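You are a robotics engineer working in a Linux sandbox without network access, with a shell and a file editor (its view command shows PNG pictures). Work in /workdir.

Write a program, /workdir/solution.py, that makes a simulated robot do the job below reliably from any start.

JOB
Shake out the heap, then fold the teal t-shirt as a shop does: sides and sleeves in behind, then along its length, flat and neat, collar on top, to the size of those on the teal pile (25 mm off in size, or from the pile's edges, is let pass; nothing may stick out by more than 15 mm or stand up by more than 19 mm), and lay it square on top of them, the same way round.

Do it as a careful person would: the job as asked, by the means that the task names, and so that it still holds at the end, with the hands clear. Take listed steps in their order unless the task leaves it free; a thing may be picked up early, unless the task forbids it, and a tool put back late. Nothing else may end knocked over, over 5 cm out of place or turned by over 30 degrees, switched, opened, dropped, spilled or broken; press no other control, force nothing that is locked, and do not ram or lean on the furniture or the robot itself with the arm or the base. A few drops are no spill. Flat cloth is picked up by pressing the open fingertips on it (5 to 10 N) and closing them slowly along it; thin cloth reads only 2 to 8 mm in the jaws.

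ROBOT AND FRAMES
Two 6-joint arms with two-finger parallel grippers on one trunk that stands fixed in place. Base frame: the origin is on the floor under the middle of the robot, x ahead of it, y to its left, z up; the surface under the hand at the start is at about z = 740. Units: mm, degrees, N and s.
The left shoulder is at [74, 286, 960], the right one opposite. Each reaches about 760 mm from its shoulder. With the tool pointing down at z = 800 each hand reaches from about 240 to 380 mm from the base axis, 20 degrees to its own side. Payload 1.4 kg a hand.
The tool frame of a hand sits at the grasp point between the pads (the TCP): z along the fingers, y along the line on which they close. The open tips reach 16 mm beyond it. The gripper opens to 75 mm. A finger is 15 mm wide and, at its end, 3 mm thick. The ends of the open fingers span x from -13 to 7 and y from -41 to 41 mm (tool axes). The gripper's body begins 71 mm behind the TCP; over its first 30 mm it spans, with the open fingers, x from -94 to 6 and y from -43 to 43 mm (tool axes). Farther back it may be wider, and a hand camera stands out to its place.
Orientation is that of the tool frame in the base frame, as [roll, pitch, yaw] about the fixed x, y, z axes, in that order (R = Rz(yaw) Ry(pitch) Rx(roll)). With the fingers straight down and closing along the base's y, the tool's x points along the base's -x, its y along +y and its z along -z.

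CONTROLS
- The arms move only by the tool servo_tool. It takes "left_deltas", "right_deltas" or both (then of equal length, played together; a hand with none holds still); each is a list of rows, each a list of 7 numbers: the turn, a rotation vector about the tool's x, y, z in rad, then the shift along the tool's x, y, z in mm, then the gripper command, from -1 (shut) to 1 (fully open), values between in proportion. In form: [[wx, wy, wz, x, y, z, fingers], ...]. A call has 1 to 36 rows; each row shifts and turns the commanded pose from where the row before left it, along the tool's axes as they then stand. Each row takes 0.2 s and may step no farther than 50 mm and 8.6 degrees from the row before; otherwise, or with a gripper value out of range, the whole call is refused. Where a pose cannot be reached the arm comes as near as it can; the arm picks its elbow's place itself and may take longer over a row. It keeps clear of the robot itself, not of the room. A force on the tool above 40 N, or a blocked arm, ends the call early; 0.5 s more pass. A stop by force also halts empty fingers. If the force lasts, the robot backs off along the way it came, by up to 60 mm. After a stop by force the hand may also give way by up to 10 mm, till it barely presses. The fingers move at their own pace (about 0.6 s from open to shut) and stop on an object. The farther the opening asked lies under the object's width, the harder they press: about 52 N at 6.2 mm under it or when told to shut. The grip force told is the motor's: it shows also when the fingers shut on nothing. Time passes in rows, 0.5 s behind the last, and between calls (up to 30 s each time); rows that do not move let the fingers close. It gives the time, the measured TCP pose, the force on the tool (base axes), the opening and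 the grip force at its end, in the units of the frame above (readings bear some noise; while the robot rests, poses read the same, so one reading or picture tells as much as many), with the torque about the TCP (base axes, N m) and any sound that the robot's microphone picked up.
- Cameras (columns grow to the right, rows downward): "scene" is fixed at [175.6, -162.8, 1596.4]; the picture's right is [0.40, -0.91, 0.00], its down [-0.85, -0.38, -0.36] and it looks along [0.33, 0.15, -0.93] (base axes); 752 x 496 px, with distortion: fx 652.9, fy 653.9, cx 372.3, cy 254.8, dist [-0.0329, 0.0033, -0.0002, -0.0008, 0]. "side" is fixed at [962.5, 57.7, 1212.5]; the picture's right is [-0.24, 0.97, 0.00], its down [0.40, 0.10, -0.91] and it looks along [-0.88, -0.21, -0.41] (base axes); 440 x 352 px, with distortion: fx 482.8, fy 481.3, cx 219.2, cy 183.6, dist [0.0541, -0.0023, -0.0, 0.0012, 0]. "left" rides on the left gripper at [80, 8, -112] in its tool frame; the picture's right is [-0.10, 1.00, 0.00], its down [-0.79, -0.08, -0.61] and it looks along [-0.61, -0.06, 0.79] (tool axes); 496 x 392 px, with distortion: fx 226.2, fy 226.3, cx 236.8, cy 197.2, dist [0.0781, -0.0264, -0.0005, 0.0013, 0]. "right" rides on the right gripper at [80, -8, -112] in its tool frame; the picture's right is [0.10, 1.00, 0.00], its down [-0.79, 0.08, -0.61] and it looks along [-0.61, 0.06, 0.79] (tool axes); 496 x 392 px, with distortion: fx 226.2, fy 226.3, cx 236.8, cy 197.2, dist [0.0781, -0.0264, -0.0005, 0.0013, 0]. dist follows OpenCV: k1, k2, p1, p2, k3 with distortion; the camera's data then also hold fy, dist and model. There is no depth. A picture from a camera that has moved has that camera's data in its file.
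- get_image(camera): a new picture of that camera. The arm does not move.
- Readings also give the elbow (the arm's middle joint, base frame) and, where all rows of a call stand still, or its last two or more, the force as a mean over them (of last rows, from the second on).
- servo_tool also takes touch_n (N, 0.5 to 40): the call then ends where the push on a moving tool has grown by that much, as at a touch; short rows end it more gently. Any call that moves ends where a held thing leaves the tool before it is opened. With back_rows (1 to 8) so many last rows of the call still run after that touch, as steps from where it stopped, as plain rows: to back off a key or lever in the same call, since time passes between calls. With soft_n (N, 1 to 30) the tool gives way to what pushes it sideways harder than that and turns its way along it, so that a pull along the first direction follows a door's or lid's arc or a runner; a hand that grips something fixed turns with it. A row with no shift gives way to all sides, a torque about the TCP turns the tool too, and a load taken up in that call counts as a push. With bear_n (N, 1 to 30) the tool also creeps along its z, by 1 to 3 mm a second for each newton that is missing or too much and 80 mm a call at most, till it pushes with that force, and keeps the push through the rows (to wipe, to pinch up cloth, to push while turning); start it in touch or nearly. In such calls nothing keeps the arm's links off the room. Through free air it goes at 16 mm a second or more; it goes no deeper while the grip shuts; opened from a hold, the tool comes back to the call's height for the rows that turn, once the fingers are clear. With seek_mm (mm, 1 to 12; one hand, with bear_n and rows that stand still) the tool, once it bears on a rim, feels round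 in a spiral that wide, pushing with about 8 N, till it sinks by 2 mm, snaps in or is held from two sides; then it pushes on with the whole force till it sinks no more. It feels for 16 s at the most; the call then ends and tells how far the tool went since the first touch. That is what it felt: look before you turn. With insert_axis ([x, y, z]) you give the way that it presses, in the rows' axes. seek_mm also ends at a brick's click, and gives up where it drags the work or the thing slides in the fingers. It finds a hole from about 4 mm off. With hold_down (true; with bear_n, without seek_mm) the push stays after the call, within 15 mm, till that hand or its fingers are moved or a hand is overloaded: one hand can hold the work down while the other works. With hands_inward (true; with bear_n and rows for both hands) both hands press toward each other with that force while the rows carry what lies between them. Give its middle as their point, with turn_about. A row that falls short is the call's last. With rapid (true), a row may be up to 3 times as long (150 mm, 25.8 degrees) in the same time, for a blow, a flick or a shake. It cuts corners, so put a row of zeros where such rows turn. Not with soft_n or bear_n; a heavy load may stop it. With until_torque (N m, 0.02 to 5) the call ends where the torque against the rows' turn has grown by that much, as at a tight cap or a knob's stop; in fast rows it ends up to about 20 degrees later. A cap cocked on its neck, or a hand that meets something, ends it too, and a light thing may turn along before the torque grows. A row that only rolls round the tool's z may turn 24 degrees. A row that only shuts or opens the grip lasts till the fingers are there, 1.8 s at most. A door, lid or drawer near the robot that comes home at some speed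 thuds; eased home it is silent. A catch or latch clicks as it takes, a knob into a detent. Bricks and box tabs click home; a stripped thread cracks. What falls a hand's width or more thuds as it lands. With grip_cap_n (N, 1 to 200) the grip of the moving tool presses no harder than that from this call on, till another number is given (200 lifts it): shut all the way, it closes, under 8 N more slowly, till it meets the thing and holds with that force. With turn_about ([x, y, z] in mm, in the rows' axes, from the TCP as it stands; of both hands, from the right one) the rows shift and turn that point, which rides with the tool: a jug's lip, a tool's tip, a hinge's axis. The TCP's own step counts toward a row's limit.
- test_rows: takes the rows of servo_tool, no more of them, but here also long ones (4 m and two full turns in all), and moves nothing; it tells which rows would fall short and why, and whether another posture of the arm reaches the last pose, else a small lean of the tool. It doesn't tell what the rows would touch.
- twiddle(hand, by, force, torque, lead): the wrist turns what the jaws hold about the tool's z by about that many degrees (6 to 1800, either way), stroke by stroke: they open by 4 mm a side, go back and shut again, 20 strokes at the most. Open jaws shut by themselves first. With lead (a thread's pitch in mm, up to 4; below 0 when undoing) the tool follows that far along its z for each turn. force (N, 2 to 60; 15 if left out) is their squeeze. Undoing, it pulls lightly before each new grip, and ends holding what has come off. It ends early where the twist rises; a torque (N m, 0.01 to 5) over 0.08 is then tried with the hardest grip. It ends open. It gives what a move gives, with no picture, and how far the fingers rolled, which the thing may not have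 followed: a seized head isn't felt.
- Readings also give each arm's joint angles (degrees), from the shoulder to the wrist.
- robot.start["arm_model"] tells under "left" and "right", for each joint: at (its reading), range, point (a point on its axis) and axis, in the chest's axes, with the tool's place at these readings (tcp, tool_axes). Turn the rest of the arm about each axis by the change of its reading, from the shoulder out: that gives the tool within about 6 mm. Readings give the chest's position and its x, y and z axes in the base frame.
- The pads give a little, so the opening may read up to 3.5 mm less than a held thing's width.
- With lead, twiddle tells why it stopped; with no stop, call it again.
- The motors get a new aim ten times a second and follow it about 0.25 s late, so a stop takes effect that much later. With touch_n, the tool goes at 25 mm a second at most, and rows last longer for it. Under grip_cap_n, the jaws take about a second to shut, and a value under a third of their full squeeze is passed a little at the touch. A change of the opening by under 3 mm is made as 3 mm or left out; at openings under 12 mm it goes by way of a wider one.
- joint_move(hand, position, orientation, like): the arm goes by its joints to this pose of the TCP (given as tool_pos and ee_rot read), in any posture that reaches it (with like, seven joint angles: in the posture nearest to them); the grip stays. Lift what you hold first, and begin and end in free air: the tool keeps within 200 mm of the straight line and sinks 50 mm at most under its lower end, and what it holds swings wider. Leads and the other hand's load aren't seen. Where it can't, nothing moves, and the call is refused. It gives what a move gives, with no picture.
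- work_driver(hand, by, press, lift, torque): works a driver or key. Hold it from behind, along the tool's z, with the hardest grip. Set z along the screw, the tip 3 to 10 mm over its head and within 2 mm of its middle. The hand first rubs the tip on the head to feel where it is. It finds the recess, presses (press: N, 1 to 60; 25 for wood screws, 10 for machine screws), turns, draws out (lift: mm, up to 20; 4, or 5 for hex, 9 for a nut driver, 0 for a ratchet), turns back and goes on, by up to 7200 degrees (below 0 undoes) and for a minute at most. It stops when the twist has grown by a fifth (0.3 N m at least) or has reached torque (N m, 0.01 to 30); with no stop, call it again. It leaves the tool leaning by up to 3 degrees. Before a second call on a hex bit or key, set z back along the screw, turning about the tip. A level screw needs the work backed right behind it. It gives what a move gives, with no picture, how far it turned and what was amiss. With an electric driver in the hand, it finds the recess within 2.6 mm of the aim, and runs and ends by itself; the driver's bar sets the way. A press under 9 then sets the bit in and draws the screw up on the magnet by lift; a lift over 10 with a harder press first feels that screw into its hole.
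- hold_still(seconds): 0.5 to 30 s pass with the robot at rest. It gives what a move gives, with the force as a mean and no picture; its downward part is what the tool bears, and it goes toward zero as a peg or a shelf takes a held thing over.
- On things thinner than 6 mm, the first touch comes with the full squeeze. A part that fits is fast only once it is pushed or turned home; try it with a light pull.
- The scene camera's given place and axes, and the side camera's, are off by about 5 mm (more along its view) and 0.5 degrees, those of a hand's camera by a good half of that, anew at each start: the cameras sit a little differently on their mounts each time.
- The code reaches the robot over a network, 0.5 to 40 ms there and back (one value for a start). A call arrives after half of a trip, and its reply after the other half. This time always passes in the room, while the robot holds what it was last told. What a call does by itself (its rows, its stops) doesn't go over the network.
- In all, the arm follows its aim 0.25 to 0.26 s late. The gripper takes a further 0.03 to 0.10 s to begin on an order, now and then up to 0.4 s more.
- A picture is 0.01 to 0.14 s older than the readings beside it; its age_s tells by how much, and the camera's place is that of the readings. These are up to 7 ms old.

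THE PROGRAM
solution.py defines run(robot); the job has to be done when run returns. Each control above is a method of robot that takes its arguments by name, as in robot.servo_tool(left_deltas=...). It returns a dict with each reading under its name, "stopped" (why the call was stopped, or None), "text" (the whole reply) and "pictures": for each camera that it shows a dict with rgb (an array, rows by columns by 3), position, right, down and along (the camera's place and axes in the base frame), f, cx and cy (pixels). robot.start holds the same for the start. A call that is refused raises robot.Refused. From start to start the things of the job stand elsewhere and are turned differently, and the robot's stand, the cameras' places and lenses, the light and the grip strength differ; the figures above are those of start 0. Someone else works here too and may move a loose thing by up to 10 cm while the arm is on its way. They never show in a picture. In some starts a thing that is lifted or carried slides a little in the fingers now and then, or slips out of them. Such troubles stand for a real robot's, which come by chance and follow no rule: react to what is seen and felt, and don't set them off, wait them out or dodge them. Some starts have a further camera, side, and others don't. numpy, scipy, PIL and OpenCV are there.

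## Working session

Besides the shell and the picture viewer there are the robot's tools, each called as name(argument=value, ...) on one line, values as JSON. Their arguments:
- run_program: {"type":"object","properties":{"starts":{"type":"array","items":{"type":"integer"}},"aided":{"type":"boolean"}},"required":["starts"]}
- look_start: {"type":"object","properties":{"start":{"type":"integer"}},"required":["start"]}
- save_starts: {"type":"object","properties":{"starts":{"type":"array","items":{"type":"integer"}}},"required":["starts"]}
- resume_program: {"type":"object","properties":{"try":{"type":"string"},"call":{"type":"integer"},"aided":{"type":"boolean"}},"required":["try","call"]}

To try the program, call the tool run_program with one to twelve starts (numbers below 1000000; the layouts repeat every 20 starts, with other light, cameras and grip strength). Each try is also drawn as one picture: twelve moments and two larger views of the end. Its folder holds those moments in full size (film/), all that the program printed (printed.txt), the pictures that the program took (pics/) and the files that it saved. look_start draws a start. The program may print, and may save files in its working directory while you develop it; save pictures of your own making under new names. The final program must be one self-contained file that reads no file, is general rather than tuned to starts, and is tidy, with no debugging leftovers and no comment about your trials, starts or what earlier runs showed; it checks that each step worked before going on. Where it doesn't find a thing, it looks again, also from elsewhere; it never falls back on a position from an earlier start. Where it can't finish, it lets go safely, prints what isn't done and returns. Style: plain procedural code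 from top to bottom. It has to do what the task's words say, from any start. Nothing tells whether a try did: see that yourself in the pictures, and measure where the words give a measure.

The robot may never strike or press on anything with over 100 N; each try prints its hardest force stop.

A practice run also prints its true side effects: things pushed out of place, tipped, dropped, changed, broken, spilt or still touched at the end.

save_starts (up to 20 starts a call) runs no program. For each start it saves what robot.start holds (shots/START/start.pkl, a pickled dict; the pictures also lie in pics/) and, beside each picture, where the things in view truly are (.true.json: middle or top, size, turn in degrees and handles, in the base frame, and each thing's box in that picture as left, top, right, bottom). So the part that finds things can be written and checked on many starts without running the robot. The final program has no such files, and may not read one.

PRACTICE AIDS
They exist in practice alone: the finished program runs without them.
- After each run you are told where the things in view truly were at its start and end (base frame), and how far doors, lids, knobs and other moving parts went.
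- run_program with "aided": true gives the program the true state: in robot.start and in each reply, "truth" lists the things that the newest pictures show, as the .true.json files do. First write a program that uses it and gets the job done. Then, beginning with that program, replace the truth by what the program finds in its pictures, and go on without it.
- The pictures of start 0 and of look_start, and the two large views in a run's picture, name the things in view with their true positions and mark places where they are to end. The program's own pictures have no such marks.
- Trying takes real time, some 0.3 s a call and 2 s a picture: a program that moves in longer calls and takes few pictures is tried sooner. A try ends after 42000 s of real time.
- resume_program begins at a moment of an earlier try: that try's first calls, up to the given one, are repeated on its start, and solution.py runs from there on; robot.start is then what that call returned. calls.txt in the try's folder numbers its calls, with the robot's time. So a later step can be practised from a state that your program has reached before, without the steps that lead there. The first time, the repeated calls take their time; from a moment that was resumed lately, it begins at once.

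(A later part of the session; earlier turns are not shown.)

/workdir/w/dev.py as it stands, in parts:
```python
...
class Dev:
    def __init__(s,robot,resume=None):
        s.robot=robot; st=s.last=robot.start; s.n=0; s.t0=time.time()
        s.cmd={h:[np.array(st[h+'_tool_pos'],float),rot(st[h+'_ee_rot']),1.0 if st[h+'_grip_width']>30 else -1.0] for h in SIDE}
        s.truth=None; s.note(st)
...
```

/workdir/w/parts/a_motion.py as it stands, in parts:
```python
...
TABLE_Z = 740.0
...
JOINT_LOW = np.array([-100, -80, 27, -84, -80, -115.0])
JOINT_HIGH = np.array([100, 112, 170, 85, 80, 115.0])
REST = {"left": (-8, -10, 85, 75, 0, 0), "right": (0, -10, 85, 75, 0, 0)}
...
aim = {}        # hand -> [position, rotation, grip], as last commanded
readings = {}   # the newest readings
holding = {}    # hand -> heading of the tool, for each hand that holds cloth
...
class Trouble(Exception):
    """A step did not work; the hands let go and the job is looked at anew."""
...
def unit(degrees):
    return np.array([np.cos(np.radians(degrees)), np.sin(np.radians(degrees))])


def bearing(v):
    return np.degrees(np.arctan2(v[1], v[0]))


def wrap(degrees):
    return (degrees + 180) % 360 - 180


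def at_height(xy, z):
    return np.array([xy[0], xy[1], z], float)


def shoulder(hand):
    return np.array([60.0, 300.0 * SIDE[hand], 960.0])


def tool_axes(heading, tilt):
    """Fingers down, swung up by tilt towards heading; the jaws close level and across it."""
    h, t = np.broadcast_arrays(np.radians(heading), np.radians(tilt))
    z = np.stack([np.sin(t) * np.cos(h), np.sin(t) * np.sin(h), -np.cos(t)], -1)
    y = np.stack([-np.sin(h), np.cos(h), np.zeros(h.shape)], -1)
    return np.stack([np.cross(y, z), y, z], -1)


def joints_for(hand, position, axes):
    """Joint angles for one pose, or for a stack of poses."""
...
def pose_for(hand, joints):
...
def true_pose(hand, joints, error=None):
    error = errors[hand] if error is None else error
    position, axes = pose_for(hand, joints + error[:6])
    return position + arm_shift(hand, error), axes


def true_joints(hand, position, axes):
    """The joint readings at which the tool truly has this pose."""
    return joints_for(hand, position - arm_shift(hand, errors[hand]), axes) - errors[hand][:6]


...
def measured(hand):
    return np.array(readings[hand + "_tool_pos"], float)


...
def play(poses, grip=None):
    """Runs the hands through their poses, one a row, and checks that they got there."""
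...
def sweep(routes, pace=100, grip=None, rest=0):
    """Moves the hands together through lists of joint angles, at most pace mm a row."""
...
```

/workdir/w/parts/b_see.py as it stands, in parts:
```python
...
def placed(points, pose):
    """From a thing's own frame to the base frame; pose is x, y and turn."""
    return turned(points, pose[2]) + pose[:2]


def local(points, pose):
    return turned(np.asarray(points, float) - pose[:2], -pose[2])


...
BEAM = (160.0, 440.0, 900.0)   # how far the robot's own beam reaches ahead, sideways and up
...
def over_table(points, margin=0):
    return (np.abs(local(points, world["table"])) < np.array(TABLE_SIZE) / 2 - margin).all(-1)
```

```bash
cd /workdir; cat > w/parts/c_hands.py <<'E'
from b_see import *
# ---------------------------------------------------------------- working with the fingertips

FINGER = 14.0   # from the grasp point to where cloth is held, along the fingers
SWIVELS, TILTS = np.meshgrid(np.arange(-90, 91, 5.0), np.arange(-30, 100, 3.0), indexing="ij")


def tip_of(hand, read=False):
    """Where the fingertips are told to be, or where they are read to be, corrected."""
    axes = Rotation.from_euler("xyz", readings[hand + "_ee_rot"], degrees=True).as_matrix()
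    position, axes = true_pose(hand, joints_for(hand, *((measured(hand), axes) if read else aim[hand][:2])))
    return position + FINGER * axes[:, 2]


def stance(hand):
    """Heading and tilt of the tool, as it is told to be."""
    axes = true_pose(hand, joints_for(hand, *aim[hand][:2]))[1]
    heading = wrap(bearing(axes[:, 1]) - 90)
    return heading, np.degrees(np.arctan2(axes[:2, 2] @ unit(heading), -axes[2, 2]))


def options(hand, tip, heading, firmness=1.0, floor=TABLE_Z):
    """Joint angles and awkwardness of every stance that puts the fingertips here; inf where none does."""
    axes = tool_axes(heading + SWIVELS, TILTS)
    tool = tip - FINGER * axes[..., 2]
    joints = true_joints(hand, tool, axes)
    room = np.minimum(joints - JOINT_LOW, JOINT_HIGH - joints)
    camera, wrist = tool + axes @ (100, 0, -112), tool + axes @ (-44, 0, -166)
    clear = camera[..., 2] - min(0, tip[2] - floor - 6) > floor + 22
    for part, margin in ((camera, 5), (wrist, 35)):
        clear &= (part[..., 0] > BEAM[0] + margin) | (part[..., 2] > BEAM[2] + 30 + margin)
    cost = firmness * (SWIVELS / 20) ** 2 + (TILTS / 50) ** 2 + (np.maximum(0, 10 - room) ** 2).sum(-1) / 60
    return joints, np.where(clear & (room.min(-1) > 0), cost, np.inf)


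def awkwardness(hand, tip, heading=0.0, firmness=1.0, floor=TABLE_Z):
    return options(hand, tip, heading, firmness, floor)[1].min()


def postures(hand, tips, headings, firmness=1.0, floor=TABLE_Z, start=None):
    """The smoothest and least awkward joint angles along a path of the fingertips."""
    def change(swivel, tilt):
        return ((SWIVELS - swivel) / 5) ** 2 + ((TILTS - tilt) / 6) ** 2

    totals, choices = [], []
    total = np.zeros(SWIVELS.shape) if start is None else change(start[0] - headings[0], start[1])
    steps = -np.add.outer(np.arange(-3, 4) ** 2, (np.arange(-6, 7) / 2) ** 2)
    for tip, heading in zip(tips, headings):
        joints, cost = options(hand, tip, heading, firmness, floor)
        total = ndimage.grey_erosion(total, structure=steps, mode="nearest") + cost
        if not np.isfinite(total.min()):
            raise Trouble(f"the {hand} hand cannot reach {np.round(tip)}")
        totals.append(total)
        choices.append(joints)
    path, onward = [], 0
    for total, joints in zip(totals[::-1], choices[::-1]):
        best = np.unravel_index((total + onward).argmin(), total.shape)
        onward = change(SWIVELS[best], TILTS[best])
        path.append(joints[best])
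    return path[::-1]


def carry(paths, headings=None, pace=45, firmness=1.0, floor=TABLE_Z, grip=None, rest=0):
    """Moves the fingertips together along lines of points, turning evenly to the given headings."""
    corners = {hand: np.array([tip_of(hand), *path], float) for hand, path in paths.items()}
    legs = np.max([np.linalg.norm(np.diff(points, axis=0), axis=1) for points in corners.values()], axis=0)
    turn = max(abs(heading - stance(hand)[0]) for hand, heading in headings.items()) if headings else 0
    counts = np.ceil(np.maximum(legs / pace, turn / 8 * legs / (legs.sum() + 1e-6))).clip(1).astype(int)
    poses = {}
    for hand, points in corners.items():
        tips = np.vstack([np.linspace(a, b, count + 1)[1:] for a, b, count in zip(points, points[1:], counts)])
        first = stance(hand)
        turning = np.linspace(first[0], headings[hand] if headings else first[0], len(tips) + 1)[1:]
        path = [pose_for(hand, joints) for joints in postures(hand, tips, turning, firmness, floor, first)]
        poses[hand] = path + path[-1:] * rest
    play(poses, grip)


def shift(moves, grip=None, rows=1):
    """Small moves of the hands that leave their turn as it is."""
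    play({hand: [(aim[hand][0] + np.array(move) * k / rows, aim[hand][1]) for k in range(1, rows + 1)]
          for hand, move in moves.items()}, grip)


def lag(hand):
    return aim[hand][0] - measured(hand)


def retire(hands):
    """Takes empty hands up and back to where they rest."""
    routes = {}
    for hand in hands:
        joints = joints_for(hand, *aim[hand][:2])
        raised = joints - (0, 25, 0, 0, 0, 0) if aim[hand][0][2] < 1000 else joints
        routes[hand] = [raised, REST[hand]]
    sweep(routes)


def hover(spots, headings, firmness=1.0, floor=TABLE_Z, grip=0.2):
    """Brings open hands from above to just over their spots."""
    routes = {}
    for hand, spot in spots.items():
        tips = [at_height(spot, floor + height) for height in (190, 130, 70, 18)]
        routes[hand] = postures(hand, tips, [headings[hand]] * 4, firmness, floor)
    sweep({hand: route[:3] for hand, route in routes.items()}, grip=grip)
    sweep({hand: route[3:] for hand, route in routes.items()}, pace=30)


def pinch(spots, headings, firmness=1.0, floor=TABLE_Z):
    """Presses the open fingertips on the cloth and shuts them along it, across the heading."""
    hover(spots, headings, firmness, floor)
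    for depth in (14, 22):
        moves = {}
        for hand, spot in spots.items():
            stretch = np.linalg.norm(spot - shoulder(hand)[:2])
            moves[hand] = at_height(0.7 * (spot - tip_of(hand, read=True)[:2]).clip(-10, 10),
                                    floor - depth - max(0, stretch - 400) / 22 - tip_of(hand)[2])
        shift(moves, rows=3)
        for grip in (-0.1, -0.4, -0.7, -1):
            for hand in spots:
                aim[hand][2] = grip
        close(spots)
        got = [hand for hand in spots if readings[hand + "_grip_width"] > 1]
        holding.update(got)
        spots = {hand: spot for hand, spot in spots.items() if hand not in got}
        if not spots:
            return
        shift({hand: (0, 0, floor + 25 - tip_of(hand)[2]) for hand in spots}, grip=0.2, rows=3)
    raise Trouble("the fingers did not pick up the cloth")
E
grep -n "def pinch" -A28 runs/007_start3/solution.py | head -60; grep -n "def grasp" -A28 runs/007_start3/solution.py w/dev.py | head -70
```

```text
w/dev.py:96:def grasp_R(hand,p,cdir,maxtilt=50,wdev=1.0):
w/dev.py-97-    best=None
w/dev.py-98-    for flip in (0,180):
w/dev.py-99-        for dev in range(-90,91,5):
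w/dev.py-100-            az=cdir-90+flip+dev
w/dev.py-101-            for t in range(0,maxtilt+1,2):
w/dev.py-102-                R=tool(az,t)
w/dev.py-103-                if ok(hand,np.array(p)+[0,0,-5],R,5) and ok(hand,np.array(p)+[0,0,60],R,3):
w/dev.py-104-                    q=ik(hand,np.array(p,float),R)[0]
w/dev.py-105-                    c=abs(dev)*wdev+0.6*t+0.1*abs(q[5])
w/dev.py-106-                    if best is None or c<best[0]: best=(c,R,az,t,dev)
w/dev.py-107-                    break
w/dev.py-108-    if best is None: raise Exception(f'no grasp {hand} {p}')
w/dev.py-109-    print('   grasp',hand,np.round(p),'az %.0f tilt %d dev %d'%best[2:])
w/dev.py-110-    return best[1]
w/dev.py-111-def tip_off(R):
w/dev.py-112-    c=[R@np.array([x,0,16.]) for x in (-13,7)]
w/dev.py-113-    return np.array([*(R@np.array([0,0,14.]))[:2],min(c[0][2],c[1][2])])
w/dev.py-114-def goj(d,**k):
w/dev.py-115-    tg={h:(ik(h,np.array(k[h][0],float),k[h][1])[0],k[h][2]) for h in k if h in SIDE}
w/dev.py-116-    return d.goq(**tg)
w/dev.py-117-def pinch(d,pts,width=1.0,force=7,slow=1,z=740):
w/dev.py-118-    P={}
w/dev.py-119-    for h,(p,cdir) in pts.items():
w/dev.py-120-        R=grasp_R(h,[p[0],p[1],z+16],cdir)
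w/dev.py-121-        P[h]=(np.array([p[0],p[1],z])-tip_off(R),R)
w/dev.py-122-    goj(d,**{h:(p+[0,0,110],R,width) for h,(p,R) in P.items()})
w/dev.py-123-    d.path(**{h:[(p+[0,0,30],R,width),(p+[0,0,2],R,width)] for h,(p,R) in P.items()})
w/dev.py-124-    d.rows({h:[(p+[0,0,2],R,width)]*2+[(p+[0,0,2],R,width+(-1-width)*(i+1)/slow) for i in range(slow)] for h,(p,R) in P.items()},bear_n=force)
```

```bash
cd /workdir; cat runs/007_start3/solution.py | cut -c1-220; sed -n 125,175p w/dev.py | cut -c1-220
```

```text
import sys; sys.path.insert(0,'/workdir/w')
from dev import *
def run(robot):
    quiet(); s=startno(); v=s//20
    d=Dev(robot)
    for h in SIDE:
        p=d.cmd[h][0].copy(); p[2]=max(p[2],990)
        d.go(**{h:(p,None,1)})
    survey(d,tag='heap')
    p,a=corner(d,2,12)
    pinch(d,{'right':(p,a)},hover=150); d.pt()
    carry(d,right=[[p[0],p[1],900],[400,80,1250],[350,60,1520]]); d.pt()
    shake(d,['right'],[0,0,-100],2); d.pt()
    carry(d,right=[[380,-170,1400],[400,-420,1150]]); survey(d,['left'],'tip')
    oc=np.array(d.truth['own_corners']); i=int(np.argmax(oc[:,1])); print('far corner',i)
    p,a=corner(d,i,15)
    pinch(d,{'left':(p,a)}); d.pt()
    carry(d,left=[[p[0],p[1],900]],right=[d.cmd['right'][0]])
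    g=stretch(d,[520,-70],[0,1],1330,680); d.pt()
    shake(d,SIDE,[-100,0,0],2); d.pt()
    carry(d,**{h:[[600,d.cmd[h][0][1],1200],[300,d.cmd[h][0][1],830]] for h in SIDE}); d.pt()
    j={0:3,1:3,3:1}[i]
    if i==1: print('odd')
    letgo(d,['right']); survey(d,['right'],'second')
    p,a=corner(d,j,15)
    pinch(d,{'right':(p,a)}); d.pt()
    carry(d,left=[[330,250,950]],right=[[p[0],p[1],900]])
    g=stretch(d,[330,40],[0,1],1400,480); d.pt()
    shake(d,SIDE,[0,0,-80],2); d.pt()
    fling(d,[600,600,560,600][v%4],280,drop=[4,4,4,5][v%4],dx=[0,50,80,0][v%4]); d.pt()
    letgo(d,SIDE); survey(d,tag='flat')
    for h in P: print('   gf',d.last[h+'_grip_force'])
def carry(d,step=45,**k):
    """hand=[p,...] waypoints; orientation picked for reach"""
    tg={h:k.pop(h) for h in list(k) if h in SIDE}; wp={h:[] for h in tg}
    cur={h:d.cmd[h][0] for h in tg}
    for j in range(len(next(iter(tg.values())))):
        n=int(max(1,max(np.ceil(np.linalg.norm(np.array(tg[h][j])-cur[h])/130) for h in tg)))
        for h in tg:
            for i in range(1,n+1):
                p=cur[h]+(np.array(tg[h][j])-cur[h])*i/n
                wp[h].append((p,auto(h,p,mint=k.get('mint',0)),None))
            cur[h]=np.array(tg[h][j],float)
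    k.pop('mint',0)
    return d.path(step=step,**wp,**k)
def shake(d,hands,v,n=3):
    v=np.array(v,float)
    d.rows({h:[(d.cmd[h][0]+v*a,d.cmd[h][1],None) for a in [1,1,0,0]*n] for h in hands},rapid=True)
PARK={'left':[-5,-25,75,80,0,0],'right':[-35,-25,75,80,0,0]}
VIEW={'left':[-70,0,78,80,42,110],'right':[70,0,78,80,-42,-110]}
PARK={'left':[-8,-25,80,80,0,0],'right':[-35,-25,80,80,0,0]}
def survey(d,hands=('left','right'),tag=''):
    d.goq(**{h:(PARK[h],1) for h in hands}); d.pic('scene')
    for h in hands:
        d.goq(**{h:(VIEW[h],1)}); d.pic(h); d.goq(**{h:(PARK[h],1)})
    print('SURVEY',tag,d.n); d.pt()
def lean(hand,p,R0,m=4):
    a=azim(hand,p)
    for t in range(0,170,2):
        for dy in (0,10,-10,20,-20,30,-30,45,-45):
            R=rz(a)@ry(-t)@rz(-a)@rz(dy)@R0
            if ok(hand,p,R,m): return R
    raise Exception(f'unreachable {hand} {p}')
def pinch(d,pts,width=0.4,press=16,z=740,hover=90):
    P={}
    for h,(p,cdir) in pts.items():
        R=grasp_R(h,[p[0],p[1],z+16],cdir)
        P[h]=(np.array([p[0],p[1],z])-tip_off(R),R)
    goj(d,**{h:(p+[0,0,hover],R,width) for h,(p,R) in P.items()})
    d.path(**{h:[(p+[0,0,20],R,width),(p+[0,0,-press/2],R,width),(p+[0,0,-press],R,width)] for h,(p,R) in P.items()})
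    d.rows({h:[(p+[0,0,-press],R,-1)] for h,(p,R) in P.items()})
    d.yaw=getattr(d,'yaw',{})
    for h,(p,R) in P.items(): d.yaw[h]=np.degrees(np.arctan2(R[1,1],R[0,1]))-90
def plan(d,h,pts,fade=True):
    out=[]
    for p in pts:
        p=np.array(p,float); a=azim(h,p); k=np.clip((p[2]-900)/350,0,1) if fade else 0
        y=d.yaw[h]; y=y+((a-y+180)%360-180)*k
        if fade and k>0: d.yaw[h]=y if k<1 else a
        out.append((p,lean(h,p,tool(y,0)),None))
    return out
def carry(d,step=45,fade=True,**k):
```

```bash
cd /workdir; cat > w/t_bed.py <<'E'
import sys,pickle; sys.path.insert(0,'w'); sys.path.insert(0,'w/parts')
from c_hands import *
np.set_printoptions(precision=0,suppress=True,linewidth=200)
for r in range(640,740,10): print(r,awkwardness('left',np.array([60+r,300,742.])).round(1),end='; ')
print()
for z in (900,1000,1100,1150,1200,1250,1300,1400,1500):
    print(z,max(x for x in range(200,900,5) if np.isfinite(awkwardness('left',np.array([x,300.,z]))) or x==200),end='; ')
print()
for z in (745,800,850,900,1000,1100,1200):
    print(z,[min([x for x in range(150,600,5) if np.isfinite(awkwardness('left',np.array([x,y,z],float),0,100)) and awkwardness('left',np.array([x,y,z],float),0,100)<8]+[999]) for y in (350,150)],end='; ')
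print()
for s in (20, 21, 22, 24, 25, 27, 29, 32, 33, 34, 38, 39):
    W,E=pickle.load(open(f'w/cal_{s}.pkl','rb')); world.update(W); best=None
    for x in range(350,520,5):
        for y in range(-460,-280,10):
            for f in range(-16,17):
                bed=np.array([x,y,f],float); P=placed([(-143,0),(-143,700),(143,720),(270,520),(-120,680),(230,20)],bed)
                if not over_table(P[:4],12).all() or P[:2,0].min()<235 or np.linalg.norm(P[4]-[60,-300])>680 or P[1,1]>370: continue
                d=np.linalg.norm(P[3]-[60,300]); c=d+abs(f)*1.5+0.3*np.linalg.norm(P[5]-[60,-300])
                if best is None or c<best[0]: best=(c,bed,d,P)
    bed=best[1]; print(s,W['table'],'bed',bed,'sleeve r %.0f'%best[2],'near',best[3][0],best[3][1],'board left edge a',local(placed([(195,160),(-195,160)],W['board']),bed)[:,1])
E
python3 w/t_bed.py
```

```text
640 0.5; 650 0.6; 660 0.7; 670 0.8; 680 1.9; 690 inf; 700 inf; 710 inf; 720 inf; 730 inf; 
900 845; 1000 845; 1100 830; 1150 810; 1200 785; 1250 755; 1300 715; 1400 590; 1500 345; 
745 [190, 190]; 800 [150, 150]; 850 [150, 150]; 900 [150, 150]; 1000 [150, 150]; 1100 [200, 215]; 1200 [230, 245]; 
20 [ 554. -423.  -15.] bed [ 380. -440.   -8.] sleeve r 710 near [ 238. -420.] [336. 273.] board left edge a [ 62. 101.]
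21 [ 540. -383.   -8.] bed [ 385. -410.    0.] sleeve r 625 near [ 242. -410.] [242. 290.] board left edge a [31. 91.]
22 [ 549. -373.   -4.] bed [ 380. -410.    0.] sleeve r 620 near [ 237. -410.] [237. 290.] board left edge a [39.  3.]
24 [ 536. -424.  -12.] bed [ 380. -450.   -4.] sleeve r 674 near [ 237. -440.] [286. 258.] board left edge a [ 1. 13.]
25 [ 524. -399.   -9.] bed [ 380. -440.    0.] sleeve r 630 near [ 237. -440.] [237. 260.] board left edge a [ 5. 85.]
27 [ 522. -416.  -12.] bed [ 380. -440.   -3.] sleeve r 660 near [ 237. -433.] [274. 267.] board left edge a [27.  2.]
29 [ 537. -385.   -7.] bed [ 380. -410.    0.] sleeve r 620 near [ 237. -410.] [237. 290.] board left edge a [-43.  29.]
32 [ 648. -149.   14.] bed [ 440. -320.    5.] sleeve r 609 near [ 298. -332.] [237. 365.] board left edge a [115.  61.]
33 [ 646. -194.   10.] bed [ 420. -330.    3.] sleeve r 610 near [ 277. -337.] [241. 362.] board left edge a [177.  86.]
34 [ 650. -171.   12.] bed [ 440. -320.    5.] sleeve r 609 near [ 298. -332.] [237. 365.] board left edge a [104.  74.]
38 [ 638. -215.   10.] bed [ 415. -330.    3.] sleeve r 605 near [ 272. -337.] [236. 362.] board left edge a [112.   6.]
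39 [ 664. -175.   12.] bed [ 445. -320.    5.] sleeve r 614 near [ 303. -332.] [242. 365.] board left edge a [141.  48.]
```

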